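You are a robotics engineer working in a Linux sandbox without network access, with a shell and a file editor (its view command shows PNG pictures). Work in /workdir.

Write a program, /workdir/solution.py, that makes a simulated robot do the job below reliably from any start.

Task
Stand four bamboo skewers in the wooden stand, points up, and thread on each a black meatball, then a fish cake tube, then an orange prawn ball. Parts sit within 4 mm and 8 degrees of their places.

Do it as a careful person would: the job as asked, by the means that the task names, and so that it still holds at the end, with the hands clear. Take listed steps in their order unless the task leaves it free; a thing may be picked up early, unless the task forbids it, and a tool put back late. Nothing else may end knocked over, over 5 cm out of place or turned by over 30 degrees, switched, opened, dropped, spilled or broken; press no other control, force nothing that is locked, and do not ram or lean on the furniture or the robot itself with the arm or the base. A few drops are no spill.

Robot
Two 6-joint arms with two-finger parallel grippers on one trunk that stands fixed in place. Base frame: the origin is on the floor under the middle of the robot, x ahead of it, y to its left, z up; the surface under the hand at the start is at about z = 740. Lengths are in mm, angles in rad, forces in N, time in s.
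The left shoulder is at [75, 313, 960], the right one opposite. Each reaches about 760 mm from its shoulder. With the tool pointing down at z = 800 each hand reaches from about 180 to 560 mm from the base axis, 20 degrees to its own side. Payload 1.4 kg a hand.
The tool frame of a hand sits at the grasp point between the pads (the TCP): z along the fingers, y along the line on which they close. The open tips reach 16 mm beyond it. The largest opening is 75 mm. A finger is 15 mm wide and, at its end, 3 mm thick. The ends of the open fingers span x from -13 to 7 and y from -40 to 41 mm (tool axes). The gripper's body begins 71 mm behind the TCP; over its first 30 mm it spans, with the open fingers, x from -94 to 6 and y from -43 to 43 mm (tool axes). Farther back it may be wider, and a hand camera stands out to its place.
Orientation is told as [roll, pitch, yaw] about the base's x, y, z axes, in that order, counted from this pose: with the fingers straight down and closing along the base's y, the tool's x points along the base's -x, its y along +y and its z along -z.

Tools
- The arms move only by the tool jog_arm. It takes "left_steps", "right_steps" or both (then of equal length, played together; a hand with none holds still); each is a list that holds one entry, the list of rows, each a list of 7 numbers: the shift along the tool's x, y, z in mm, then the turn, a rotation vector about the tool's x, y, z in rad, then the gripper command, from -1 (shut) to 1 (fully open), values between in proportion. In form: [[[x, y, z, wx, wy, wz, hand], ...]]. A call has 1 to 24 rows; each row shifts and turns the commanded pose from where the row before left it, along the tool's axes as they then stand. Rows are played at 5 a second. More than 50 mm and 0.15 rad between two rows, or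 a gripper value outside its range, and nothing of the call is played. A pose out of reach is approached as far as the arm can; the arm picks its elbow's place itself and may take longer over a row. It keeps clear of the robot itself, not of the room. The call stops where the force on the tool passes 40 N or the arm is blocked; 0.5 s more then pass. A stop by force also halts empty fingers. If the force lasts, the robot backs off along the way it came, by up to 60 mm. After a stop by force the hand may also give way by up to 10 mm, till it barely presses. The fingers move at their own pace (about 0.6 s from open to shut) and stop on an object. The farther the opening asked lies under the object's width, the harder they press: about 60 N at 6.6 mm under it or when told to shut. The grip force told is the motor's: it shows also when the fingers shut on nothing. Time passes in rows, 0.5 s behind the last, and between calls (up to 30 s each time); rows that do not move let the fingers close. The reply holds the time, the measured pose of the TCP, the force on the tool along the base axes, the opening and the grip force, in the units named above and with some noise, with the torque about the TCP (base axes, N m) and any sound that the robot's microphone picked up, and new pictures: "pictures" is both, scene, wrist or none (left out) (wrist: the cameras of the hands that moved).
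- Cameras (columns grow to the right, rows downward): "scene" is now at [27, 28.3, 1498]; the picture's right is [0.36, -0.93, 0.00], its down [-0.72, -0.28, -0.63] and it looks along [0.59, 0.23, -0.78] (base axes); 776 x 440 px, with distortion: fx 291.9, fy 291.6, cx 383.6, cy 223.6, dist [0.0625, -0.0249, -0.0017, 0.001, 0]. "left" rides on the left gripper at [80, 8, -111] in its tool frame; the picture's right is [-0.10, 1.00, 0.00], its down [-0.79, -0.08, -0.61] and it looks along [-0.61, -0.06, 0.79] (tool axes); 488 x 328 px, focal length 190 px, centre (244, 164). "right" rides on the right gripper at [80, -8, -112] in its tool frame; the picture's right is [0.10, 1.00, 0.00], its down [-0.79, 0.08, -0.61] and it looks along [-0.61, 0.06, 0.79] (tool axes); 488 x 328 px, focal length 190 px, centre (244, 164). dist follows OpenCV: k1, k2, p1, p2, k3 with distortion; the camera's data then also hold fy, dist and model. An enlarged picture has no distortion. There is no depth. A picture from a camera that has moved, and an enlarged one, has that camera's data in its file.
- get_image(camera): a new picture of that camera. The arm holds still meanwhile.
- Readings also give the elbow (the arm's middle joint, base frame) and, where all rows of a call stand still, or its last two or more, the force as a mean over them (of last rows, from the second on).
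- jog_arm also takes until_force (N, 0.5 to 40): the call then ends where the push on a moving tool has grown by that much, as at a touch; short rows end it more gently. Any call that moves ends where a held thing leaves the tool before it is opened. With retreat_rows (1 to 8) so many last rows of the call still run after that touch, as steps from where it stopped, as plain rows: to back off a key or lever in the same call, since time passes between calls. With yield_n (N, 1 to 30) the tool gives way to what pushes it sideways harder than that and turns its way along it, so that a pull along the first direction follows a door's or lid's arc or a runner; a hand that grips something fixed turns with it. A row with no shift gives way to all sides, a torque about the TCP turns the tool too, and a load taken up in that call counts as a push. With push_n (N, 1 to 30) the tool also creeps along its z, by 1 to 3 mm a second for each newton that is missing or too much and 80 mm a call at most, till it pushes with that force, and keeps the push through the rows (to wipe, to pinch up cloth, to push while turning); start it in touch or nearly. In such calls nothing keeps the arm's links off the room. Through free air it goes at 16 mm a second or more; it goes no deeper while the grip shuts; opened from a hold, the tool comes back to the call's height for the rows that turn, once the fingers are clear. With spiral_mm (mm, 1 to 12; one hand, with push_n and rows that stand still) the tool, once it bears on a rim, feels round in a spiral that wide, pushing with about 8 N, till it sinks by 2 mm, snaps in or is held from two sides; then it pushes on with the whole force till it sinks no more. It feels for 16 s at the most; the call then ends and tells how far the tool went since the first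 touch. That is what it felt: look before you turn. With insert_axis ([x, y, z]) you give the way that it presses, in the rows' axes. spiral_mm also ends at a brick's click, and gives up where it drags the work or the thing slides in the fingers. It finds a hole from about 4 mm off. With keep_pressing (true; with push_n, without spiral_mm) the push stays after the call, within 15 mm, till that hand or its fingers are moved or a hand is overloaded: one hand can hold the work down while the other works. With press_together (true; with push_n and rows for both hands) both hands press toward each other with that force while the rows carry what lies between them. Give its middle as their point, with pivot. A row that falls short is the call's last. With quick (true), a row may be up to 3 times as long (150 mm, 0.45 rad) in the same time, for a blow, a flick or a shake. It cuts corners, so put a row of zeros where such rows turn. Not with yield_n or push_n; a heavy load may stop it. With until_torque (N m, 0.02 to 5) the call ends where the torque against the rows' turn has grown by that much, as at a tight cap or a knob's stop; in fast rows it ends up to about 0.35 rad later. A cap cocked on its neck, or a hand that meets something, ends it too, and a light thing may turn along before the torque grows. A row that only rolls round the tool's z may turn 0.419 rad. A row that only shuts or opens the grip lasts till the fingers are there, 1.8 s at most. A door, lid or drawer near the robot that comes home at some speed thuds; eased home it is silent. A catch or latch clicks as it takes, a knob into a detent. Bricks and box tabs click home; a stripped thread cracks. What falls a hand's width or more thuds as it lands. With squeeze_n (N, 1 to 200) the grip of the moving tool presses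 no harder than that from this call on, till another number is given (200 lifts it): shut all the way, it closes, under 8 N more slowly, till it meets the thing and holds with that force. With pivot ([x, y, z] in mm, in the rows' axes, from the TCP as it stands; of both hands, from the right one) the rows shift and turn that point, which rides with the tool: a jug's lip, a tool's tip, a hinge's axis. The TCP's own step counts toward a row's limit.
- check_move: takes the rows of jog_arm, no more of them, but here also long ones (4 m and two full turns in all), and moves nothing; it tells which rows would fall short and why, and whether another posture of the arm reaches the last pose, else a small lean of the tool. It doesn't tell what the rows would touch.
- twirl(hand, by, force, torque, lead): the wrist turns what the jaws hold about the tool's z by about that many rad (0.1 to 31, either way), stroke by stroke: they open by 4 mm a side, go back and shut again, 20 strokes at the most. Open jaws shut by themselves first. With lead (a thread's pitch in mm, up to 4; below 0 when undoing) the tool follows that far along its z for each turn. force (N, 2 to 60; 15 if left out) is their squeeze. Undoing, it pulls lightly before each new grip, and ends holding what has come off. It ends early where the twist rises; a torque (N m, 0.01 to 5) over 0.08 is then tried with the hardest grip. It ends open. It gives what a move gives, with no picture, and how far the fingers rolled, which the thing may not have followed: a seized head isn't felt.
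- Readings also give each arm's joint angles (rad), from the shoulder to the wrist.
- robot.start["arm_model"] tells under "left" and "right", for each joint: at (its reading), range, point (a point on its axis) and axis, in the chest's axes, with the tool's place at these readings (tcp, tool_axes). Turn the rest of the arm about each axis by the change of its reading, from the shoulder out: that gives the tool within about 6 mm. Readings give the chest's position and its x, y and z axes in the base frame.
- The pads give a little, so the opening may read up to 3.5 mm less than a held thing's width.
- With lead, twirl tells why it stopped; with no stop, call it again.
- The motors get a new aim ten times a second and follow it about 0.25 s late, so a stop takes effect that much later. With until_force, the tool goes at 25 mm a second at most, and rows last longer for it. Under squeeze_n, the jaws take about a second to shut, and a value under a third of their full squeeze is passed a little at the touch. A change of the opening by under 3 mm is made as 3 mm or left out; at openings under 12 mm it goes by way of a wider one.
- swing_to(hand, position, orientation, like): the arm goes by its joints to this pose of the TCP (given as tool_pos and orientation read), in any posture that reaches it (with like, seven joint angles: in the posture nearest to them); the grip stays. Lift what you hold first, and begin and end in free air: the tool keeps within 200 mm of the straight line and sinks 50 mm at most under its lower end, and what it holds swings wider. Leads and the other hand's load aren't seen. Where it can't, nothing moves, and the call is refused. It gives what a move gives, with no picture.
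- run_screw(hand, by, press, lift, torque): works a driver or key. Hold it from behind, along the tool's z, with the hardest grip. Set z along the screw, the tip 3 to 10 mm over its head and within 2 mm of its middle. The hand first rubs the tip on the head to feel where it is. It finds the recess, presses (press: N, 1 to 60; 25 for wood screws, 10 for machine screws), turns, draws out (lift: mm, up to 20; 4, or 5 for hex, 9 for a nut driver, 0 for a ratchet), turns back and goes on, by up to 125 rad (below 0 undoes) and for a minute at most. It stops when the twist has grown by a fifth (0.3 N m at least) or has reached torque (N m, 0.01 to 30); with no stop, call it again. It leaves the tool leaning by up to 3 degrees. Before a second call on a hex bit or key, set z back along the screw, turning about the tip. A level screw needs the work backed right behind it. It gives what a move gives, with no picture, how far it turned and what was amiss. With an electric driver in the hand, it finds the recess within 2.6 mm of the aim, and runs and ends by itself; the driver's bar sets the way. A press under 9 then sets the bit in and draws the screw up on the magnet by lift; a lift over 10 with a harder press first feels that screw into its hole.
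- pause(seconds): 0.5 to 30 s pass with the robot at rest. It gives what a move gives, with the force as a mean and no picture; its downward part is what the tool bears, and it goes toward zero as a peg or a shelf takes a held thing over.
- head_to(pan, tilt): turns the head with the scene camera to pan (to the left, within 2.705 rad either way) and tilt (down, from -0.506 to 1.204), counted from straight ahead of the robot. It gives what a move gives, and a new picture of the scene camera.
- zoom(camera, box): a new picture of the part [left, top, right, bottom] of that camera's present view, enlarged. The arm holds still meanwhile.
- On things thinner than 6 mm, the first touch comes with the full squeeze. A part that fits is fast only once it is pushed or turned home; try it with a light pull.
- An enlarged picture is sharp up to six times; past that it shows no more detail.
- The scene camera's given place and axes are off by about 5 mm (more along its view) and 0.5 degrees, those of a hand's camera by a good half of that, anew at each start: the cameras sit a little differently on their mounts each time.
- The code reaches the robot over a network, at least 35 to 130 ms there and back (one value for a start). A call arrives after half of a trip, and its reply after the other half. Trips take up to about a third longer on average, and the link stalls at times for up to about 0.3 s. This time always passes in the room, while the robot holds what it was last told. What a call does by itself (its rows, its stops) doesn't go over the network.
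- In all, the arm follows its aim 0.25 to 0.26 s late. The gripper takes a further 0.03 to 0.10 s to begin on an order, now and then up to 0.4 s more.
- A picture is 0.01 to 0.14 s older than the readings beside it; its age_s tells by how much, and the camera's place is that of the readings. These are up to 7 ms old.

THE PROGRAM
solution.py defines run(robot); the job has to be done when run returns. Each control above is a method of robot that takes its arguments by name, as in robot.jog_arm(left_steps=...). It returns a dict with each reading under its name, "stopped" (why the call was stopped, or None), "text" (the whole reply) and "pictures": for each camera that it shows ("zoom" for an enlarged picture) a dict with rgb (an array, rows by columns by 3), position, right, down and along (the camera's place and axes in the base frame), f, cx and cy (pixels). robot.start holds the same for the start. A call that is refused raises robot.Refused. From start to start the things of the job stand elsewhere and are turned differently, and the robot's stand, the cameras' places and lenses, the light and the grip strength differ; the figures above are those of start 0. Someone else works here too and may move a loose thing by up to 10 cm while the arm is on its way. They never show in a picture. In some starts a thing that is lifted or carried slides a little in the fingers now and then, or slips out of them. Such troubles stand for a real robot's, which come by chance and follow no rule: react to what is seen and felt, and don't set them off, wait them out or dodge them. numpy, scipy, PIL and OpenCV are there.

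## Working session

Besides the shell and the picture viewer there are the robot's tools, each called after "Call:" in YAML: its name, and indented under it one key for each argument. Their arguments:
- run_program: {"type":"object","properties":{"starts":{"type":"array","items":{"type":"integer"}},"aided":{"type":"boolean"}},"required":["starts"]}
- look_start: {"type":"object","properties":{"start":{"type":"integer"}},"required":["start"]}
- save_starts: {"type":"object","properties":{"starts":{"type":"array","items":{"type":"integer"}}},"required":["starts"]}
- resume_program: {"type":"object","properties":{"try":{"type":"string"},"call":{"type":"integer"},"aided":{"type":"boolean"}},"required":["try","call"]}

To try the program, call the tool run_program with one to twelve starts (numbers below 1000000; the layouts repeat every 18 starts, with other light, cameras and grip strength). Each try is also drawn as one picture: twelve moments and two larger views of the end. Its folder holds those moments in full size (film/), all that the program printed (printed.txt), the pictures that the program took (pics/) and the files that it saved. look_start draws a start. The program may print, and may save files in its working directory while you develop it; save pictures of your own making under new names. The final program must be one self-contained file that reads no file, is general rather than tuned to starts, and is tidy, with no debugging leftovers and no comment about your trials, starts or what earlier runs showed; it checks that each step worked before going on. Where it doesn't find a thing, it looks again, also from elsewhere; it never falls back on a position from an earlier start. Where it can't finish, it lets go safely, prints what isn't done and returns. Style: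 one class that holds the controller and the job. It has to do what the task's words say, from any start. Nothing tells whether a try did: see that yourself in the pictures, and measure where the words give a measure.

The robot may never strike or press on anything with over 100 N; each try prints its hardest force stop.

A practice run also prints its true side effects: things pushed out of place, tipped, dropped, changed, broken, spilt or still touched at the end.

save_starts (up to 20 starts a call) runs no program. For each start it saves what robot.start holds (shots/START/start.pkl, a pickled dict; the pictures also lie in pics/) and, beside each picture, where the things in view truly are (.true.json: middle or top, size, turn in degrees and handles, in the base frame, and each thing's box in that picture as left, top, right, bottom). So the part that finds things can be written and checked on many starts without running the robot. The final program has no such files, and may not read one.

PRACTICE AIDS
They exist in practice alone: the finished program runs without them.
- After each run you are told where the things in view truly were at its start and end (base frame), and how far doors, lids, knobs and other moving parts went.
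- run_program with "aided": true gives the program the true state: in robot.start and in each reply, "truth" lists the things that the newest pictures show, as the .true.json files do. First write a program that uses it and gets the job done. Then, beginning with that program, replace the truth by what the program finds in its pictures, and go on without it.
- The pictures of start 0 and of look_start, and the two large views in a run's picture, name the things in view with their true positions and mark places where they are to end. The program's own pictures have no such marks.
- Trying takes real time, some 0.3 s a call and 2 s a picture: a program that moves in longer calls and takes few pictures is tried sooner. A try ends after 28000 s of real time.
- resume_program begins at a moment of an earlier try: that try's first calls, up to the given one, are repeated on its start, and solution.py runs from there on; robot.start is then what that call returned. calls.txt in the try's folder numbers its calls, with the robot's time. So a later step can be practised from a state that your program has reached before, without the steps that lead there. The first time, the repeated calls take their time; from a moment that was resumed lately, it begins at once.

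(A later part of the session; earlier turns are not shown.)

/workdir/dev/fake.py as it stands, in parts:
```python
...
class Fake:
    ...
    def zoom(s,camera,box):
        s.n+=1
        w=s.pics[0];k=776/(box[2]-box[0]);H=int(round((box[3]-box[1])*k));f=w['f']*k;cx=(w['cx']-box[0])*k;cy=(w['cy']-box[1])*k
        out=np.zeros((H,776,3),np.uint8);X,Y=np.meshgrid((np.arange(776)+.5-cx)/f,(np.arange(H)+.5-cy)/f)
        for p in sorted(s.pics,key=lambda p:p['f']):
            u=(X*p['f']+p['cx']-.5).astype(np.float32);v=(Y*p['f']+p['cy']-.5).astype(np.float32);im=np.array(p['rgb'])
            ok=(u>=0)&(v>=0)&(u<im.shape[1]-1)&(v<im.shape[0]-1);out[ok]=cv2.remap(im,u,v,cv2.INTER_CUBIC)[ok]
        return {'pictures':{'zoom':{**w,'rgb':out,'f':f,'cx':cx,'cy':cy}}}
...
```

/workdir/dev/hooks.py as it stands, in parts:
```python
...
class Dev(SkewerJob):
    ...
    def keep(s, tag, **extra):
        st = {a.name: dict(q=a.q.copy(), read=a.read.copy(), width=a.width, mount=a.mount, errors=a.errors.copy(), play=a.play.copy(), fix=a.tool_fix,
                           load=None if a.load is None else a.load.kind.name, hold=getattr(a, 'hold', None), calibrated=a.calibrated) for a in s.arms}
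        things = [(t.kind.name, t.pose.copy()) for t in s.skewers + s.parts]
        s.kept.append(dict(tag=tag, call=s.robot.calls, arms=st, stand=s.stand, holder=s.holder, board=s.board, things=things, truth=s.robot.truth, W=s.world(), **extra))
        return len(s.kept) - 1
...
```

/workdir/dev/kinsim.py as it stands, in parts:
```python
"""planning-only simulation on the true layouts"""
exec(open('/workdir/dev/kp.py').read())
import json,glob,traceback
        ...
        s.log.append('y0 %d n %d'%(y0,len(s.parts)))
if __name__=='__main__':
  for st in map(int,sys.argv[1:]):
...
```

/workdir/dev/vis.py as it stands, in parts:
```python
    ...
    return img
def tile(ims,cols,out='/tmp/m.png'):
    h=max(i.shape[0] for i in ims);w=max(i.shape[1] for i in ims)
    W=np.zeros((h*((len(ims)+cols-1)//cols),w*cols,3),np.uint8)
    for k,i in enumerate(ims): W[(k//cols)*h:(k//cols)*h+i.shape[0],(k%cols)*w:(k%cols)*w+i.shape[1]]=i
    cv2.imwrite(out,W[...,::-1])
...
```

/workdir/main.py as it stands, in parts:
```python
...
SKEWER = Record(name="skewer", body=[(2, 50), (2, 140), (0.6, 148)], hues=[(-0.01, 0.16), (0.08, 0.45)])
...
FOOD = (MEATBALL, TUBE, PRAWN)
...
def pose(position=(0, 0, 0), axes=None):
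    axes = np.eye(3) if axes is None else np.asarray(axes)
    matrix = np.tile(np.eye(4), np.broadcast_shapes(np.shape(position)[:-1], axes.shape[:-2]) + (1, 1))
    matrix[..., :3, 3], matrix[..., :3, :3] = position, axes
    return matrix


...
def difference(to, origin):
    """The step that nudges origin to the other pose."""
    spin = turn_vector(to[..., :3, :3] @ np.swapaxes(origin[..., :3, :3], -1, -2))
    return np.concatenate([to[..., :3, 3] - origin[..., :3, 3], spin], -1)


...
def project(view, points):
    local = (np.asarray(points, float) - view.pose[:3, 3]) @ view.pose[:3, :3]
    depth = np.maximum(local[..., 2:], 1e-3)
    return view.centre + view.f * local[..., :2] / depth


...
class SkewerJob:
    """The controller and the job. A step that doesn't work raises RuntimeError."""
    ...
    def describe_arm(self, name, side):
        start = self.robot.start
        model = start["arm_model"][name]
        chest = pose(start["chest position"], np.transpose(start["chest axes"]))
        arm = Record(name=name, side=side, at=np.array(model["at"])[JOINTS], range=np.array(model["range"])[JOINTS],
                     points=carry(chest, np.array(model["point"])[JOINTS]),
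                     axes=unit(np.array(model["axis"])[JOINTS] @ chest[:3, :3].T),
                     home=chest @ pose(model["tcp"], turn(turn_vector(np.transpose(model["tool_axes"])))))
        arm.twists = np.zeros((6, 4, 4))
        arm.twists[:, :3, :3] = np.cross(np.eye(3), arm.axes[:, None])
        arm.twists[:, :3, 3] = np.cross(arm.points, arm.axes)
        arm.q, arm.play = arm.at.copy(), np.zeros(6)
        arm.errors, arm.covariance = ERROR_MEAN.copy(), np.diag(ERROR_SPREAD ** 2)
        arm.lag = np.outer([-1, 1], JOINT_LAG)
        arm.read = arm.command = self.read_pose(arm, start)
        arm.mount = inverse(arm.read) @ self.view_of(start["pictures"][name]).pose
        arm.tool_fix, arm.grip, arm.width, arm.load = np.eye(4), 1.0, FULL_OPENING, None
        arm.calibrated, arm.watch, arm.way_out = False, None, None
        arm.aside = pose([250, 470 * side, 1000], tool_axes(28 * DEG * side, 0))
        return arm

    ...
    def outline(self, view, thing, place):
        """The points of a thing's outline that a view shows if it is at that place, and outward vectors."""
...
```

```bash
cd /workdir/runs/009_start6; sed -n 335,442p log.txt | cut -c1-190
```

```text
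 267.5 c222  fetch_food plan(left meatball[533.4 388.6 762.2] 1.68) skewer[477.  131.9 761.9]
 267.5 c222   watch right
 267.5 c222    travel right P[ 323.8 -160.8  985. ] z[ 0.41  0.58 -0.71]
 271.6 c223     drive right 10 dq [-349 -733  218  599 -637 -693] err [ -2.5 -10.1   1.2  -2.7   0.2  -2.3] [ 0.5  -0.75  2.73] F [1.4, 2.7, -0.3] 
 272.8 c224    opening right 75.0 {} -> 74.9 0.1 
 273.7 c225    look#90 right True [-0.16 -0.34  0.12] [ 0.08 -0.07 -0.03]
 274.7 c226   opening left 39.0 {} -> 39.1 0.1 
 274.7 c226   travel left P[513.6 384.9 814.3] z[ 0.56  0.11 -0.82]
 278.8 c227    drive left 15 dq [  20  846 -274 -819  724 1025] err [ 3.4 -6.2 -3.   5.5  3.3  4.4] [ 1.01 -1.07  3.1 ] F [-5.2, -0.4, 0.4] 
 279.6 c228   look#91 left True [-0.84 -3.14 -2.26] [-0.61  0.34  0.  ]
 279.6 c229   fit#92 meatball share 0.93 moved [-0.38 -0.78  0.12] [0. 0. 0.] est-true [ 0.1 -0.1  0.3] tilt 0.0/0.0
 279.6 c229   close_on left meatball[533.  387.9 762.3] [0.  0.  1.5] array
 279.6 c229    glide left P[528.  386.9 772.4] z[ 0.56  0.11 -0.82]
 281.7 c230     drive left 4 dq [ -11  144  -39 -110    3  -13] err [ 1.1 -0.7 -4.5  3.5 -3.5  4.8] [ 1.34 -1.09  1.26] F [-3.9, -1.3, 2.5] 
 282.5 c231    look#93 left True [ 0.12  0.39 -0.27] [0.07 0.06 0.07]
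 282.5 c232    fit#94 meatball share 0.96 moved [-0.47  0.16  0.08] [0. 0. 0.] est-true [-0.4  0.1  0.4] tilt 0.0/0.0
 282.5 c232    settle left [-1.   0.   7.5] [532.53 388.01 763.9 ] [2.00,0.70,2.00]
 283.7 c233     drive left 1 dq [0 8 0 1 7 0] err [-1.9 -1.8 -2.7 -6.5 -7.1 -3.1] [2.8  0.42 2.29] F [-2.8, -1.4, 2.3] 
 284.9 c234     drive left 1 dq [ 0  0  0 14  0  0] err [ 0.9  2.  -1.4 -0.9  4.5 -1. ] [ 0.29  0.42 -0.43] F [-0.6, -1.1, 1.1] 
 284.9 c234     = True
 286.6 c235    opening left 22.0 {'squeeze_n': 4.0} -> 22.4 10.1 
 286.6 c235   glide left P[513.6 384.9 814.3] z[ 0.56  0.11 -0.82] 8
 287.1 c236    TEXT stopped in row 1 (left hand): the held thing left the tool; the commanded pose is now the measured one
 287.1 c236    drive left 6 dq [   2 -155   54   82  -12   -4] err [ -2.  153.2 -52.1 -83.9  11.2   2.3] [ 11.96   5.15 -45.14] F [1.9, 0.6, -1.0] stopped in row 1 (left hand): the held thin
 287.1 c236    RAISE the left arm was stopped: stopped in row 1 (left hand): the held thing left the tool; the commanded pose is now the measured one
 287.1 c236  recover
 287.1 c237   fit#95 meatball share 0.75 moved [0.6  0.21 1.53] [0. 0. 0.] est-true [-2.  -0.6  1. ] tilt 0.5/0.0
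 287.1 c237  survey
 287.1 c237   travel left P[ 250.  470. 1000.] z[ 0.  0. -1.]
 291.7 c238    drive left 17 dq [-504 -602 -197 1399   -3 -201] err [ 2.1  0.1 -0.6  1.9  3.7 -0.6] [-0.28 -0.11  0.21] F [0.9, -0.4, -2.4] 
 291.7 c238   travel right P[ 250. -470. 1000.] z[ 0.  0. -1.]
 296.9 c239    drive right 21 dq [-975  451 -579  823  459  316] err [ 1.7  2.5 10.6 -4.9  6.7 -3. ] [-1.33 -0.02 -2.87] F [-3.2, 3.5, -3.5] 
 296.9 c239   find_fixtures
 296.9 c244   fit#96 prawn ball share 0.00 moved [0. 0. 0.] [0. 0. 0.] est-true [129.4  65.2 123. ] tilt 0.0/0.0
 296.9 c244   fit#97 fish cake tube share 0.28 moved [-2.43 -1.1  -1.21] [0. 0. 0.] est-true [ -75.5 -158.6   85.3] tilt 0.0/0.0
 296.9 c244   fit#98 meatball share 0.00 moved [0. 0. 0.] [0. 0. 0.] est-true [  60.1 -139.4   62. ] tilt 0.0/0.0
 296.9 c244   fit#99 skewer share 0.92 moved [0.21 0.26 0.31] [-0.05  0.09  0.02] est-true [-0.7  0.3  0.3] tilt 0.1/0.0
 296.9 c244   fit#100 prawn ball share 0.00 moved [0. 0. 0.] [0. 0. 0.] est-true [129.1  15.2 123. ] tilt 0.0/0.0
 296.9 c244   fit#101 fish cake tube share 0.28 moved [-1.47  2.77 -0.45] [0. 0. 0.] est-true [-208.7  -31.9   86. ] tilt 0.0/0.0
 296.9 c244   fit#102 meatball share 0.00 moved [0. 0. 0.] [0. 0. 0.] est-true [  59.8 -189.4   62. ] tilt 0.0/0.0
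 296.9 c244   fit#103 skewer share 0.95 moved [ 0.03 -0.09 -0.16] [ 0.24 -0.58 -0.01] est-true [ 0.3 -0.4 -0.2] tilt 0.6/0.0
 296.9 c244   fit#104 prawn ball share 0.00 moved [0. 0. 0.] [0. 0. 0.] est-true [128.8 -34.8 123. ] tilt 0.0/0.0
 296.9 c244   fit#105 fish cake tube share 0.20 moved [-0.58 -2.89 -0.34] [0. 0. 0.] est-true [-223.6   -5.5   86.2] tilt 0.0/0.0
 296.9 c244   fit#106 meatball share 0.00 moved [0. 0. 0.] [0. 0. 0.] est-true [  59.5 -239.4   62. ] tilt 0.0/0.0
 296.9 c244   fit#107 skewer share 0.88 moved [-0.08  0.42 -0.16] [ 0.04 -0.37  0.  ] est-true [ 0.4  0.4 -0.2] tilt 0.4/0.0
 296.9 c244   fit#108 prawn ball share 0.00 moved [-0.2   0.05 -0.09] [0. 0. 0.] est-true [ 14.7 147.  112.9] tilt 0.0/0.0
 296.9 c244   fit#109 fish cake tube share 0.24 moved [-1.69 -1.92 -0.69] [0. 0. 0.] est-true [-225.   -54.5   85.8] tilt 0.0/0.0
 296.9 c244   fit#110 meatball share 0.00 moved [0. 0. 0.] [0. 0. 0.] est-true [  59.2 -289.4   62. ] tilt 0.0/0.0
 296.9 c244   fit#111 skewer share 0.91 moved [-0.03  0.2  -0.11] [ 0.05 -0.24  0.01] est-true [-0.4  0.1 -0.1] tilt 0.2/0.0
 296.9 c246   found meatball[338.2 242.4 752.5] [0. 0. 1.] est-true [0.2 0.3 0.5] tilt 0.0/0.0
 296.9 c247   found meatball[417.9 326.3 762.2] [0. 0. 1.] est-true [0.4 0.6 0.2] tilt 0.0/0.0
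 296.9 c248   found fish cake tube[549.7 289.2 762.7] [0. 0. 1.] est-true [ 0.4  0.4 -0.3] tilt 0.0/0.0
 296.9 c248   found meatball[416.7 271.1 762.2] [0. 0. 1.] est-true [0.6 0.5 0.2] tilt 0.0/0.0
 296.9 c249   found prawn ball[346.8  66.1 752.5] [0. 0. 1.] est-true [-0.1  0.1  0.5] tilt 0.0/0.0
 296.9 c250   found prawn ball[ 460.2 -165.6  762.2] [0. 0. 1.] est-true [-0.2  0.   0.2] tilt 0.0/0.0
 296.9 c251   found fish cake tube[683.6 116.2 762.7] [0. 0. 1.] est-true [ 0.4  0.2 -0.3] tilt 0.0/0.0
 296.9 c251   found fish cake tube[689.5 284.2 762.7] [0. 0. 1.] est-true [ 0.2  0.3 -0.3] tilt 0.0/0.0
 296.9 c252   found prawn ball[ 345.1 -189.9  752.5] [0. 0. 1.] est-true [-0.1  0.1  0.5] tilt 0.0/0.0
 296.9 c252   found fish cake tube[698.8  34.1 762.7] [0. 0. 1.] est-true [ 0.1  0.2 -0.3] tilt 0.0/0.0
 296.9 c252   found prawn ball[ 397.4 -145.2  762.2] [0. 0. 1.] est-true [-0.2  0.   0.2] tilt 0.0/0.0
 296.9 c252  thread left skewer[476.5 131.5 762.3]
 296.9 c252   travel left P[471.7 133.6 954.4] z[ 0.53 -0.21 -0.82]
 311.7 c253    drive left 19 dq [1073  190   22 -819  -19  202] err [-0.1  7.8 -4.9  5.3  3.7  2.9] [ 0.23  0.49 -2.15] F [-4.6, 2.2, -1.8] 
 311.7 c253   watch right
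 311.7 c253    travel right P[ 323.8 -160.8  985. ] z[ 0.41  0.58 -0.71]
 316.9 c254     drive right 21 dq [ 981 -436  571 -820 -465 -312] err [3.3 7.2 6.8 1.  5.5 6.2] [-1.81 -0.27 -4.83] F [0.3, -0.8, 1.7] 
 317.8 c255    opening right 75.0 {} -> 74.9 0.1 
 318.6 c256    look#112 right True [-0.05 -0.41 -0.2 ] [-0.    0.01 -0.02]
 318.6 c256   glide left P[471.7 133.6 939.4] z[ 0.53 -0.21 -0.82] 7
 320.1 c257    drive left 2 dq [ -1   2  53 -61  -5  -4] err [-2.1 -0.1 -1.3  0.6  2.  -0.4] [0.67 1.13 0.41] F [0.6, -0.1, 2.0] 
 320.1 c257   sight_threading left skewer[476.5 131.5 762.3]
 320.9 c258    look#113 left True [ 0.64  0.08 -0.51] [-0.03 -0.   -0.08]
 320.9 c260    fit#114 meatball share 0.86 moved [ 0.85 -0.52 -0.68] [0. 0. 0.] est-true [0.2 0.2 0.5] tilt 0.1/1.0
 320.9 c260    fit#115 skewer share 0.99 moved [ 0.16  0.08 -0.2 ] [-0.24  0.29  0.02] est-true [-0.5  0.4 -0.2] tilt 0.4/0.0
 320.9 c260    = [ 1.24 -0.62 22.73]
 320.9 c260   enter left [ 5.67 -0.08 19.51] [477.17 131.95 909.8 ] 11 0.60
 320.9 c260    settle left [ 5.67 -0.08 19.51] [477.48 131.83 913.3 ] [0.60,0.60,1.50] [ -37.97   14.75 -433.66]
 322.6 c261     drive left 1 dq [ 0 15  0  2  0  0] err [-0.9 -1.1  1.9  1.1 -1.9 -3.4] [-0.6  0.5 -0.3] F [0.4, -0.4, 2.4] 
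 323.8 c262     drive left 1 dq [ 0  0  0 -3  0  0] err [-0.7  5.5 -0.4  3.8 -1.3 -0.6] [-0.8   0.43 -2.58] F [-1.5, 0.1, 1.4] 
 325.0 c263     drive left 1 dq [ 0 -5  0 -3  1  0] err [-0.2  2.5  1.6 -2.   2.7 -0.1] [ 0.13  0.54 -1.43] F [3.0, -1.7, -2.3] 
 326.3 c264     drive left 1 dq [ 0 -4  0  0  0  0] err [ 1.6  2.4  0.  -8.2  0.8  1.5] [ 1.39 -1.26 -0.21] F [-1.5, 0.9, -2.1] 
 327.3 c265     drive left 1 dq [ 0 -3  0  7 -1  0] err [-2.1  0.6  3.1 -3.3 -2.6 -1.8] [ 0.07  0.63 -1.02] F [2.7, -1.8, -1.0] 
 327.3 c265     = True
 328.7 c266    drive left 2 dq [ 0 31  0  0  0  0] err [ 0.9  1.6 -1.7  9.2  3.2  0.3] [-1.48  0.71 -0.93] F [-2.6, 1.3, -0.4] 
 328.7 c266    = True
 328.7 c266   sight_threading left skewer[476.4 131.3 761.8]
 329.5 c267    look#116 left True [-0.07  0.18 -0.26] [ 0.07  0.05 -0.  ]
 329.5 c269    fit#117 meatball share 0.96 moved [-0.41  0.1   0.23] [0. 0. 0.] est-true [0.3 0.1 0.1] tilt 3.0/3.0
 329.5 c269    fit#118 skewer share 1.00 moved [ 0.12 -0.01 -0.  ] [-0.96 -0.53  0.01] est-true [-0.6  0.2 -0. ] tilt 1.1/1.0
 329.5 c269    = [-0.39 -0.36  1.13]
 329.5 c269   glide left P[470.1 134.9 899.8] z[ 0.53 -0.21 -0.82] 4
 332.2 c270    drive left 5 dq [   3  -15  115 -155   -2    6] err [ 0.4 -1.7 -2.8  3.  -0.8  5.1] [ 0.08 -0.62  1.37] F [1.0, 0.0, 0.0] 
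 332.2 c270   glide left P[470.5 134.2 887.2] z[ 0.53 -0.21 -0.82] 4
 334.0 c271    drive left 4 dq [  2  23  29 -49   2  -4] err [-1.7  2.3 -4.   1.8 -0.1  1.1] [0.92 0.36 0.19] F [0.2, -0.8, 2.0] 
 334.0 c271   glide left P[470.8 133.6 874.6] z[ 0.53 -0.21 -0.82] 4
 335.6 c272    drive left 4 dq [  3  19  28 -48   1   0] err [-1.1  1.3 -5.1  4.  -0.6  0.8] [0.77 0.09 0.73] F [1.4, 0.4, 1.4] 
 335.6 c272   settle left [-1.17 -0.12  8.79] [476.25 131.26 868.  ] [0.60,0.60,2.00]
 336.9 c273    drive left 1 dq [ 0  0  0  3 -2  0] err [ 0.   2.2  9.6  4.2  0.7 -2.6] [-3.94  1.79 -4.5 ] F [-0.4, 0.4, 0.0] 
 338.1 c274    drive left 1 dq [  0  -5   0 -16  -2   0] err [ 0.1  3.9  0.9 -3.9 -0.1  0.3] [ 0.18 -0.17 -1.54] F [1.7, 0.4, -1.4] 
 338.1 c274    = True
 338.1 c274   let_go left
 339.3 c275    opening left 39.0 {} -> 38.8 0.2 
 339.3 c275   glide left P[470.8 133.5 937.9] z[ 0.53 -0.21 -0.82] 8
 342.2 c276    drive left 9 dq [  -2  -82 -162  244    0   -1] err [-1.7  0.   2.9 -3.3 -2.4 -2.9] [ 0.12  0.48 -0.69] F [-2.9, 0.9, -4.3] 
 343.0 c277   look#119 left True [-0.09  0.34 -0.12] [-0.01  0.02 -0.09]
 343.0 c279   fit#120 skewer share 0.74 moved [ 1.01  0.2  -0.49] [-0.07  0.12 -0.23] est-true [ 1.1  0.3 -0.5] tilt 0.1/0.0
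 343.0 c279   fit#121 meatball share 0.83 moved [ 0.33 -0.72 -0.11] [0. 0. 0.] est-true [ 1.4 -0.5 -0.6] tilt 0.1/0.0
 343.0 c279   = True
```

```bash
cd /workdir/runs/009_start6; sed -n 502,575p log.txt | grep -v "found\|share 0.0"| cut -c1-190; ls pics | wc -l; ls pics | head -8
```

```text
 378.9 c309  fetch_food plan(left meatball[417.9 326.3 762.2] 1.70) skewer[475.6  31.7 761.8]
 378.9 c309   watch right
 378.9 c309   travel left P[397.8 324.8 814.3] z[ 0.57  0.04 -0.82]
 384.5 c310    drive left 19 dq [-586 -218  874 -670 -131 -195] err [ 3.9  6.3 -2.9  3.6  4.9 -1. ] [-0.5  -0.51 -1.58] F [0.9, -1.1, 2.2] 
 385.4 c311   look#137 left True [ 0.44  0.33 -0.68] [-0.04 -0.06  0.01]
 385.4 c312   fit#138 meatball share 0.96 moved [-0.12 -0.09  0.24] [0. 0. 0.] est-true [0.2 0.5 0.4] tilt 0.0/0.0
 385.4 c312   close_on left meatball[417.8 326.2 762.4] [0.  0.  1.5] array
 385.4 c312    glide left P[412.6 325.8 772.5] z[ 0.57  0.04 -0.82]
 387.4 c313     drive left 4 dq [  -3  190  -20 -176   -4    0] err [-0.9  3.8 -6.3 -1.7 -2.  -1.6] [2.37 0.25 0.42] F [-3.5, -1.5, 2.0] 
 388.2 c314    look#139 left True [-0.46 -0.    0.09] [-0.04 -0.04  0.05]
 388.2 c315    fit#140 meatball share 0.98 moved [-0.47  0.27 -0.12] [0. 0. 0.] est-true [-0.2  0.8  0.3] tilt 0.0/0.0
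 388.2 c315    settle left [-1.   0.   7.5] [417.29 326.45 763.82] [2.00,0.70,2.00]
 389.7 c316     drive left 1 dq [ 0 11  0  1  4  0] err [-2.2  1.6 -0.8 -0.6 -0.9 -3.5] [ 0.1   0.79 -0.3 ] F [-1.2, 0.0, 2.9] 
 389.7 c316     = True
 391.3 c317    opening left 22.0 {'squeeze_n': 4.0} -> 23.2 10.4 
 391.3 c317   glide left P[397.8 324.8 814.3] z[ 0.57  0.04 -0.82] 8
 392.6 c318    TEXT stopped in row 2 (left hand): the held thing left the tool; the commanded pose is now the measured one
 392.6 c318    drive left 6 dq [   7 -212   27  175   -8    5] err [  -2.4  196.1  -25.7 -153.4    6.9   -3.5] [ 11.91   3.11 -42.14] F [-1.3, 0.6, 1.1] stopped in row 2 (left hand): the hel
 392.6 c318    RAISE the left arm was stopped: stopped in row 2 (left hand): the held thing left the tool; the commanded pose is now the measured one
 392.6 c318  recover
 392.6 c319   fit#141 meatball share 0.76 moved [-0.3  -0.08 -1.93] [0. 0. 0.] est-true [-1.5 -0.2  0.7] tilt 0.7/0.0
 392.6 c319  survey
 392.6 c319   travel left P[ 250.  470. 1000.] z[ 0.  0. -1.]
 396.8 c320    drive left 15 dq [-615 -274 -785 1654    4 -193] err [ 2.1 -5.1  5.1  4.   3.5 -0.3] [-1.79 -1.41  0.32] F [-2.4, -3.3, -2.6] 
 396.8 c320   travel right P[ 250. -470. 1000.] z[ 0.  0. -1.]
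 402.0 c321    drive right 21 dq [-989  424 -593  828  451  308] err [-7.6 -7.6  1.5 11.5 10.7  2.3] [-5.01 -0.7   2.19] F [-3.2, 2.2, -2.2] 
 402.0 c321   find_fixtures
 402.0 c326   fit#143 fish cake tube share 0.26 moved [-2.32 -0.75 -1.09] [0. 0. 0.] est-true [ -75.3 -158.3   85.4] tilt 0.0/0.0
 402.0 c326   fit#144 meatball share 0.96 moved [0.66 0.16 0.26] [0. 0. 0.] est-true [0.6 0.2 0.3] tilt 0.0/0.0
 402.0 c326   fit#145 skewer share 0.95 moved [-0.07  0.23 -0.02] [0.03 0.06 0.01] est-true [-0.   0.2 -0. ] tilt 0.1/0.0
 402.0 c326   fit#147 fish cake tube share 0.28 moved [-0.48  2.96 -0.02] [0. 0. 0.] est-true [-207.7  -31.7   86.5] tilt 0.0/0.0
 402.0 c326   fit#148 meatball share 0.95 moved [-0.09 -0.27 -0.08] [0. 0. 0.] est-true [ 0.9 -0.3 -0.1] tilt 0.0/0.0
 402.0 c326   fit#149 skewer share 0.99 moved [ 0.12 -0.06 -0.06] [ 0.22 -0.6  -0.01] est-true [ 0.3 -0.3 -0.1] tilt 0.6/0.0
 402.0 c326   fit#151 fish cake tube share 0.29 moved [-0.67 -2.47 -0.42] [0. 0. 0.] est-true [-223.7   -5.1   86.1] tilt 0.0/0.0
 402.0 c326   fit#153 skewer share 0.93 moved [-0.1   0.4  -0.19] [ 0.03 -0.4  -0.06] est-true [ 0.4  0.4 -0.2] tilt 0.4/0.0
 402.0 c326   fit#155 fish cake tube share 0.24 moved [-1.35 -3.11 -0.55] [0. 0. 0.] est-true [-224.7  -55.7   85.9] tilt 0.0/0.0
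 402.0 c326   fit#157 skewer share 0.92 moved [ 0.02  0.18 -0.08] [ 0.04 -0.32 -0.02] est-true [-0.4  0.1 -0.1] tilt 0.3/0.0
 402.0 c333  thread left skewer[475.5  31.7 761.8]
 402.0 c333   travel left P[470.   32.4 956.6] z[ 0.56 -0.09 -0.82]
 417.4 c335    drive left 23 dq [1317  407 -299 -666  245  597] err [ 3.6 -2.3 -2.1  3.8 -2.8  4.3] [-1.5  -1.86  1.4 ] F [-4.0, 3.1, -2.5] 
 417.4 c335   watch right
 417.4 c335    travel right P[ 323.8 -160.8  985. ] z[ 0.41  0.58 -0.71]
 422.6 c336     drive right 21 dq [ 993 -425  579 -836 -467 -318] err [-1.2  3.5 -0.9 13.6  9.7  6.7] [-1.73 -2.4  -2.57] F [2.7, -1.7, 2.4] 
 423.5 c337    opening right 75.0 {} -> 74.9 0.0 
 424.3 c338    look#158 right True [ 0.01 -0.25  0.  ] [ 0.02 -0.02  0.04]
 424.3 c338   glide left P[470.   32.4 941.6] z[ 0.56 -0.09 -0.82] 7
 426.0 c339    drive left 3 dq [ -8   7  55 -60   2  -4] err [ 0.5 -4.8 11.3 -9.5 -2.6 -0.9] [-0.84 -0.21 -0.8 ] F [1.3, -1.8, 1.0] 
 426.0 c339   sight_threading left skewer[475.5  31.7 761.8]
 426.8 c340    look#159 left True [ 0.37 -0.1   0.27] [-0.02  0.05 -0.03]
 426.8 c342    fit#160 meatball share 0.34 moved [-0.55  0.07  1.5 ] [0. 0. 0.] est-true [ -1.8 -50.4 109.8] tilt 0.2/0.0
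 426.8 c342    fit#161 meatball share 0.27 moved [ 4.02 -1.1   5.73] [0. 0. 0.] est-true [  2.8 -51.6 114. ] tilt 0.2/0.0
 426.8 c342    RAISE the meatball doesn't show in the left hand
 426.8 c342  recover
 426.8 c342   glide left P[470.   32.4 941.6] z[ 0.56 -0.09 -0.82] 8
 428.4 c343    drive left 1 dq [ 1  3 -8  7  4  2] err [ 2.  -1.   2.4  6.6 -2.4  1.5] [-2.43 -0.05 -1.04] F [-5.1, 3.4, -2.2] 
 428.4 c344   fit#162 meatball share 0.11 moved [-0.49 -0.18 -0.27] [0. 0. 0.] est-true [ -3.4 -49.8 107.5] tilt 0.5/0.0
 428.4 c344   fit#163 meatball share 0.18 moved [-6.53  1.43 -5.95] [0. 0. 0.] est-true [ -9.4 -48.2 101.8] tilt 0.5/0.0
 428.4 c344  survey
 428.4 c344   travel left P[ 250.  470. 1000.] z[ 0.  0. -1.]
798
000_left.json
000_left.png
000_right.json
000_right.png
000_scene.json
000_scene.png
004_scene.json
004_scene.png
```

```bash
cd /workdir/runs; grep -n "opening left\|opening right" 009_start6/log.txt | grep squeeze | cut -c1-150; grep -n "squeeze\|set_opening" ../dev/p2.py; grep -n "grip\|shut\|lift" 008_start16/printed.txt | cut -c1-200 | head -40; sed -n 314,322p 009_start6/calls.txt | cut -c1-300
```

```text
102: 100.3 c68     opening right 0.0 {'squeeze_n': 15.0} -> 2.3 55.0 
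153: 138.7 c100    opening right 0.0 {'squeeze_n': 15.0} -> 1.9 54.9 
225: 192.5 c148    opening right 0.0 {'squeeze_n': 15.0} -> 2.7 18.2 
282: 231.6 c186    opening right 0.0 {'squeeze_n': 15.0} -> 1.9 54.8 
355: 286.6 c235    opening left 22.0 {'squeeze_n': 4.0} -> 22.4 10.1 
457: 354.1 c287    opening left 22.0 {'squeeze_n': 4.0} -> 23.6 3.1 
516: 391.3 c317    opening left 22.0 {'squeeze_n': 4.0} -> 23.2 10.4 
631: 486.1 c385    opening left 22.0 {'squeeze_n': 4.0} -> 22.0 6.1 
76:        j.set_opening(arm, 16); j.travel(arm, V[0]); show(j, arm, V[0], 'pre'); look(j, arm, 'skpre')
81:        j.set_opening(arm, 0, squeeze_n=SKEWER_SQUEEZE); show(j, arm, V[1], 'shut')
95:        j.set_opening(arm, 16); arm.load = None; sk.pose = slot
117:            j.set_opening(arm, 39); j.travel(arm, A[1]); show(j, arm, A[1], 'pre'); look(j, arm, 'pre'); close(j, arm, c, 30, 'prez', kind=kind.name)
119:            j.set_opening(arm, 0, squeeze_n=FOOD_SQUEEZE); show(j, arm, A[0], 'shut'); close(j, arm, c, 30, 'shutz', kind=kind.name); true(j, kind.name, c)
133:            j.set_opening(arm, 35); arm.load = None; part.pose = sk.pose @ pose([0, 0, SHOULDER + kind.seat])
33:shut right err [ 1.46 -0.04  2.29] [-0.08  0.13 -0.23] F [-0.1, 0.0, 1.7] t 76.0 None w 2.4 17.7
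35:lifted right err [ 1.19 -0.15 -4.03] [-0.1   0.51 -0.26] F [0.3, 0.4, -1.6] t 78.3 None w 2.4 17.4
56:shut right err [ 0.03 -0.15  0.43] [ 0.13 -0.13  0.28] F [-6.4, 0.4, 0.4] t 113.5 None w 2.4 17.7
58:lifted right err [ 0.76 -0.83  1.31] [-0.09 -0.22  0.01] F [0.8, -0.2, -2.4] t 115.7 None w 2.4 17.6
79:shut right err [1.89 0.47 0.29] [ 0.09 -0.16 -0.02] F [-1.7, -1.5, 1.6] t 148.6 None w 2.4 18.1
81:lifted right err [0.49 0.32 1.5 ] [ 0.07 -0.36 -0.03] F [-1.4, 0.2, -2.5] t 150.9 None w 2.4 17.6
102:shut right err [0.8  0.32 3.05] [ 0.21 -0.02 -0.  ] F [-1.5, -0.3, -0.5] t 184.3 None w 2.4 17.2
104:lifted right err [ 1.17 -1.17  2.6 ] [-0.05 -0.41  0.13] F [-8.7, -0.5, -1.2] t 186.5 None w 2.4 17.0
127:shut left err [-0.62  0.28  0.64] [-0.75 -0.64 -0.05] F [-0.3, -0.1, 1.0] t 222.8 None w 22.6 13.5
129:lifted left err [-1.63  1.92 -2.98] [ 0.07 -0.02 -0.02] F [2.4, -2.5, -3.9] t 224.7 None w 20.6 5.4
152:shut left err [ 1.17 -1.59 -1.02] [-0.18 -0.21 -0.38] F [1.3, 1.0, 2.7] t 254.3 None w 21.8 14.1
154:lifted left err [-0.47 -0.32  1.24] [-0.25 -0.2  -0.09] F [4.5, -2.5, -5.4] t 256.4 None w 20.4 6.0
178:shut left err [0.47 0.45 0.55] [0.27 0.39 0.17] F [1.6, -0.7, 0.0] t 294.0 None w 18.5 4.5
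180:lifted left err [-2.82  0.14 -0.54] [0.29 0.46 0.09] F [4.2, -0.6, -3.5] t 295.8 None w 18.2 4.1
203:shut left err [-1.75  1.17 -1.89] [-0.63 -0.08 -0.34] F [3.5, -1.0, 0.8] t 330.0 None w 18.0 3.9
205:lifted left err [-2.38  0.53 -6.23] [0.21 0.63 0.13] F [5.7, -2.9, -1.1] t 332.1 None w 18.0 3.7
229:shut right err [ 0.48 -0.53  0.71] [-0.05 -0.65 -0.22] F [-1.0, -0.2, -0.1] t 372.9 None w 25.2 7.3
231:lifted right err [ 0.   -0.34 -0.63] [-0.16  0.12  0.21] F [2.5, -2.0, -3.5] t 374.7 None w 25.2 7.0
254:shut right err [ 1.07  0.08 -0.64] [-0.33  0.08  0.13] F [-0.3, 1.1, 0.8] t 412.2 None w 24.2 8.0
256:lifted right err [-2.48 -0.4  -2.34] [-0.22  0.5  -0.07] F [3.3, 0.4, -2.4] t 414.3 None w 24.2 8.4
314 388.2 s jog_arm
315 388.4 s zoom
316 389.7 s jog_arm
317 391.3 s jog_arm
318 392.6 s jog_arm
319 392.7 s zoom
320 396.8 s jog_arm
321 402.0 s jog_arm
322 402.1 s zoom
```

```bash
cd /workdir; cat > dev/kp.py <<'E'
import sys; sys.path.insert(0,'/workdir'); sys.path.insert(0,'/workdir/dev')
from main import *
import pickle,time,glob
from vis import tile
np.set_printoptions(precision=2,suppress=True,linewidth=220)
KIND={k.name:k for k in FOOD+(SKEWER,)}
def load(run):
    d=glob.glob(f'/workdir/runs/{run}*')[0]
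    return pickle.load(open(d+'/keep.pkl','rb'))
def V(v):
    v=Record(**v);v.rgb=cv2.imdecode(v.packed,cv2.IMREAD_UNCHANGED).astype(np.float32);return v
def job_at(k,start=16):
    class R: pass
    R.start=pickle.load(open(f'/workdir/shots/{start%18}/start.pkl','rb'))
    j=SkewerJob(R())
    things=[Record(kind=KIND[n],pose=p,skewer=None,slot=None,views=[]) for n,p in k['things']]
    j.skewers=[t for t in things if t.kind is SKEWER];j.parts=[t for t in things if t.kind is not SKEWER]
    thing=None
    if 'index' in k:
        thing=next((t for t,i in zip(things,k['index']) if i),None) or Record(kind=KIND[k['kind']],pose=k['before'],skewer=None,views=[])
    for a in j.arms:
        s=k['arms'][a.name];a.q=s['q'];a.read=s['read'];a.errors=s['errors'];a.play=s['play'];a.mount=s['mount'];a.tool_fix=s['fix'];a.width=s['width'];a.calibrated=s['calibrated'];a.hold=s['hold']
        if a.name in k.get('held',[]): a.load=thing
    j.stand,j.holder,j.board=k['stand'],k['holder'],k['board']
    return j,thing,[V(v) for v in k.get('views',[])]
def overlay(j,v,thing,place,im=None,col=(255,0,255)):
    im=np.ascontiguousarray(np.clip((v.rgb/255.)**0.7*255,0,255).astype(np.uint8)) if im is None else im
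    for p in project(v,j.outline(v,thing,place)[0]): cv2.circle(im,tuple(np.int32((p-.5)*16)),14,col,-1,cv2.LINE_AA,4)
    return im
def show(K,ns,cols=3,marks=True):
    ims=[]
    for n in ns:
        k=K[n];j,thing,views=job_at(k)
        for v in views:
            im=np.ascontiguousarray(np.clip((v.rgb/255.)**0.7*255,0,255).astype(np.uint8))
            if thing is not None and marks: im=overlay(j,v,thing,k['place'],im)
            if v.pose[2,1]>0: im=np.ascontiguousarray(im[::-1,::-1])
            im=cv2.resize(im,(488,328),interpolation=cv2.INTER_AREA)
            cv2.putText(im,'%d %.2f'%(n,k.get('share',0)),(5,18),0,0.6,(255,255,0),1)
            ims.append(im)
    ims+=[np.zeros_like(ims[0])]*(-len(ims)%cols)
    cv2.imwrite('/tmp/m.png',np.vstack([np.hstack(ims[i:i+cols]) for i in range(0,len(ims),cols)])[...,::-1])
if __name__=='__main__' and sys.argv[0].endswith('kp.py'):
    show(load(sys.argv[1]),[int(a) for a in sys.argv[2:] if a.isdigit()],marks='raw' not in sys.argv)
E
grep -n "fit#" runs/009_start6/log.txt | sed -n '/^72[0-9]:/p' | cut -c1-160; python3 dev/kp.py 009 94 95 140 141 138 $(grep "fit#" runs/009_start6/log.txt | grep "c436" | sed 's/.*fit#\([0-9]*\).*/\1/') raw
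```

```text
723: 553.7 c436   fit#214 meatball share 0.45 moved [-0.15  1.77 -0.77] [0. 0. 0.] est-true [ 0.4  2.8 -0.6] tilt 89.4/0.0
```

View /tmp/m.png

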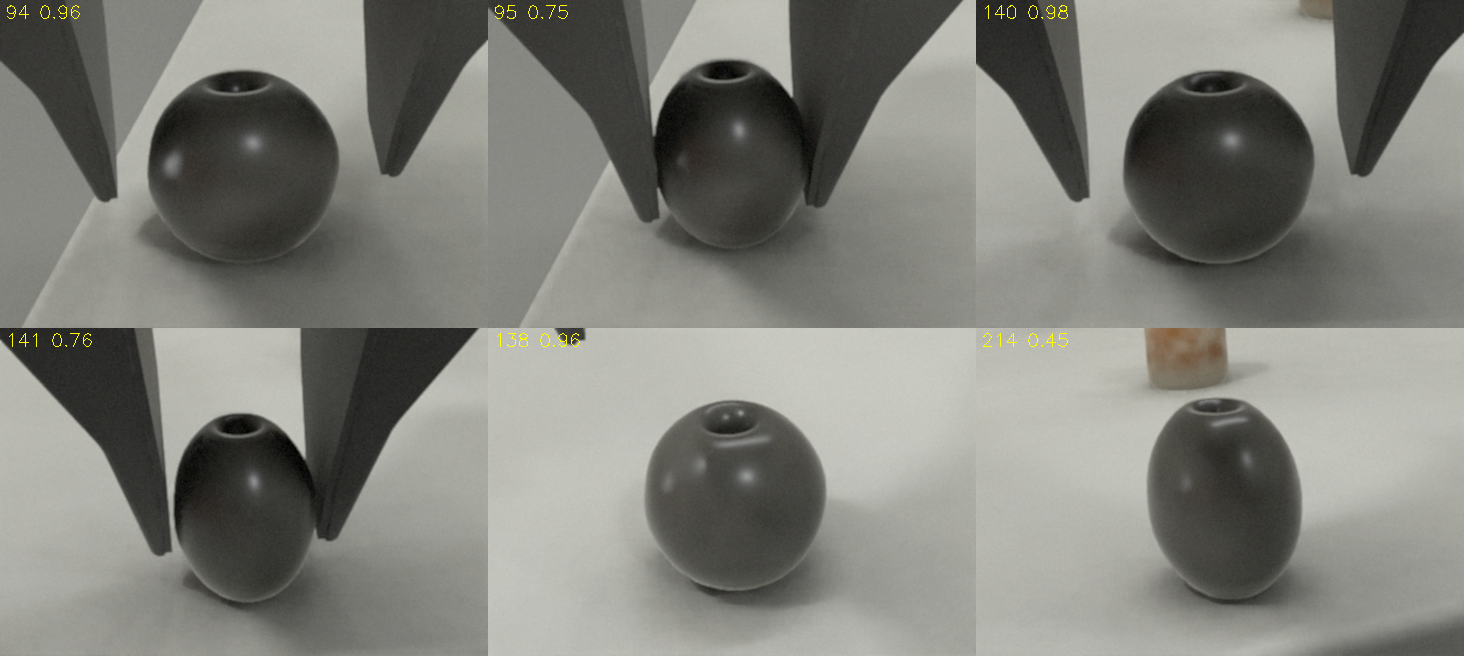

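```bash
cd /workdir; cat > dev/p3.py <<'E'
import numpy as np
def run(robot):
    def grip(w, n=1, **k):
        r = robot.jog_arm(left_steps=[[[0,0,0,0,0,0,2*w/75-1]]*n], **k)
        return r
    def s(r): return '%.1f/%.1f' % (r['left_gripper_width'], r['left_finger_force'])
    for w in (27.5, 26.5, 26, 25.5, 25, 24.5, 24, 23.5, 23):
        a = grip(33, squeeze_n=200)
        out = [s(a), s(grip(w)), s(grip(w)), s(grip(w, 5)), s(robot.pause(seconds=3))]
        print(w, *out)
        grip(39); robot.zoom(camera='left', box=[200,100,300,167])
E
cp dev/p3.py solution.py; python3 - <<'E'
import json,glob
f=sorted(glob.glob('/workdir/runs/009_start6/pics/315*.json'));print(f);print(open(f[0]).read()[:600])
E
```

```text
['/workdir/runs/009_start6/pics/315_zoom.json']
{"position": [265.0, -273.0, 1003.4], "right": [-0.8782, 0.4697, -0.09], "down": [-0.0005, 0.1875, 0.9823], "along": [0.4783, 0.8627, -0.1645], "f": 1131.4, "cx": 187.3, "cy": 339.9, "age_s": 0.024}
```

```bash
cd /workdir; sed -i 's/box=\[200,100,300,167\]/box=[203,126,285,181]/' dev/p3.py; cp dev/p3.py solution.py
```

```text
(no output)
```

Call:
resume_program:
  try: "009_start6"
  call: 316
  aided: true

```text
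start 6: the program ran to its end; ended at 477 s after 63 calls; force stops 0; side effects: none; picture: runs/010_start6/film.png
truly, at the start (base frame, mm): bamboo skewer middle [662.0, -120.0, 834.0], turned -90.0 degrees; pierced meatball middle [416.0, 274.0, 762.0], turned 7.0 degrees; fish cake tube middle [684.0, 121.0, 763.0], turned -120.0 degrees; pierced prawn ball middle [400.0, -142.0, 762.0], turned 157.0 degrees; bamboo skewer middle [662.0, -160.0, 834.0], turned -90.0 degrees; pierced meatball middle [532.0, 392.0, 762.0], turned -157.0 degrees; fish cake tube middle [549.0, 293.0, 763.0], turned -68.0 degrees; pierced prawn ball middle [348.0, 69.0, 752.0], turned 29.0 degrees; bamboo skewer middle [662.0, -200.0, 834.0], turned -90.0 degrees; pierced meatball middle [417.0, 329.0, 762.0], turned -162.0 degrees; fish cake tube middle [700.0, 39.0, 763.0], turned -96.0 degrees; pierced prawn ball middle [348.0, -187.0, 752.0], turned 17.0 degrees; bamboo skewer middle [662.0, -240.0, 834.0], turned -90.0 degrees; pierced meatball middle [338.0, 245.0, 752.0], turned -160.0 degrees; fish cake tube middle [689.0, 289.0, 763.0], turned -40.0 degrees; pierced prawn ball middle [463.0, -162.0, 762.0], turned 153.0 degrees
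truly, at the end (base frame, mm): bamboo skewer middle [477.0, -15.0, 836.0], turned -95.0 degrees; pierced meatball middle [476.0, 85.0, 824.0], turned -4.0 degrees; fish cake tube middle [684.0, 121.0, 763.0], turned -120.0 degrees; pierced prawn ball middle [400.0, -142.0, 762.0], turned 157.0 degrees; bamboo skewer middle [476.0, 35.0, 836.0], turned -92.0 degrees; pierced meatball middle [477.0, 135.0, 824.0], turned 169.0 degrees; fish cake tube middle [549.0, 293.0, 763.0], turned -67.0 degrees; pierced prawn ball middle [348.0, 69.0, 752.0], turned 29.0 degrees; bamboo skewer middle [476.0, 85.0, 836.0], turned -90.0 degrees; pierced meatball middle [418.0, 332.0, 762.0], turned -163.0 degrees; fish cake tube middle [700.0, 39.0, 763.0], turned -96.0 degrees; pierced prawn ball middle [348.0, -187.0, 752.0], turned 17.0 degrees; bamboo skewer middle [477.0, 135.0, 836.0], turned -90.0 degrees; pierced meatball middle [338.0, 245.0, 752.0], turned -160.0 degrees; fish cake tube middle [689.0, 289.0, 763.0], turned -40.0 degrees; pierced prawn ball middle [463.0, -162.0, 762.0], turned 153.0 degrees
27.5 32.7/0.1 27.7/0.0 27.7/0.1 27.7/0.1 27.7/0.0
26.5 32.7/0.0 26.6/0.7 26.6/0.2 26.6/0.3 26.6/1.0
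26 32.7/0.1 25.8/0.8 25.8/0.3 25.8/0.6 25.8/0.5
25.5 33.1/0.0 23.9/2.6 23.9/2.9 23.9/2.8 23.9/3.1
25 33.1/0.0 25.1/1.0 25.5/1.8 25.5/1.6 25.5/1.6
24.5 33.4/0.0 24.7/1.7 24.7/2.2 24.7/2.0 24.7/2.3
24 32.7/0.1 23.9/3.3 23.9/2.4 23.9/2.7 23.9/2.9
23.5 33.1/0.0 23.6/3.4 23.6/3.0 23.6/3.2 23.6/2.8
23 32.7/0.2 23.2/3.7 23.2/4.1 23.2/3.4 23.2/3.5
```

```bash
cd /workdir; python3 - <<'E'
import cv2,glob,numpy as np
f=sorted(glob.glob('runs/010_start6/pics/*zoom.png'));print(f)
ims=[cv2.resize(cv2.imread(x)[::-1,::-1],(400,270)) for x in f[-9:]]
ims=[np.uint8((i/255.)**.7*255) for i in ims]
cv2.imwrite('/tmp/m.png',np.vstack([np.hstack(ims[i:i+3]) for i in (0,3,6)]))
E
grep -n "calibrate left" -A22 runs/009_start6/log.txt | cut -c1-150 | grep look; python3 - <<'E'
import sys;sys.path.insert(0,'/workdir/dev')
from kp import *
K=load('009');k=K[140]
for a in k['arms'].values(): print(difference(a['fix'],np.eye(4))*[1,1,1,57,57,57])
E
```

```text
['runs/010_start6/pics/363_zoom.png', 'runs/010_start6/pics/370_zoom.png', 'runs/010_start6/pics/378_zoom.png', 'runs/010_start6/pics/385_zoom.png', 'runs/010_start6/pics/393_zoom.png', 'runs/010_start6/pics/400_zoom.png', 'runs/010_start6/pics/407_zoom.png', 'runs/010_start6/pics/415_zoom.png', 'runs/010_start6/pics/422_zoom.png']
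44-  27.3 c19    look#20 left True [ 0.65 -1.53  1.15] [0.67 0.28 0.37]
47-  30.8 c22    look#21 left True [-0.86  1.21  0.93] [ 0.15 -0.1  -0.33]
50-  34.4 c25    look#22 left True [ 1.62 -0.72 -0.03] [ 0.23 -0.21 -0.13]
53-  38.6 c28    look#23 left True [0.35 0.95 0.26] [-0.02 -0.22 -0.1 ]
56-  42.1 c31    look#24 left True [ 0.09 -0.55 -0.78] [-0.07  0.03  0.13]
59-  45.9 c34    look#25 left True [-0.33 -0.02 -0.41] [ 0.29 -0.08 -0.11]
[ 2.61 -3.86 -1.81 -0.01  0.    0.04]
[-1.81 -0.97  1.44 -0.05 -0.    0.09]
```

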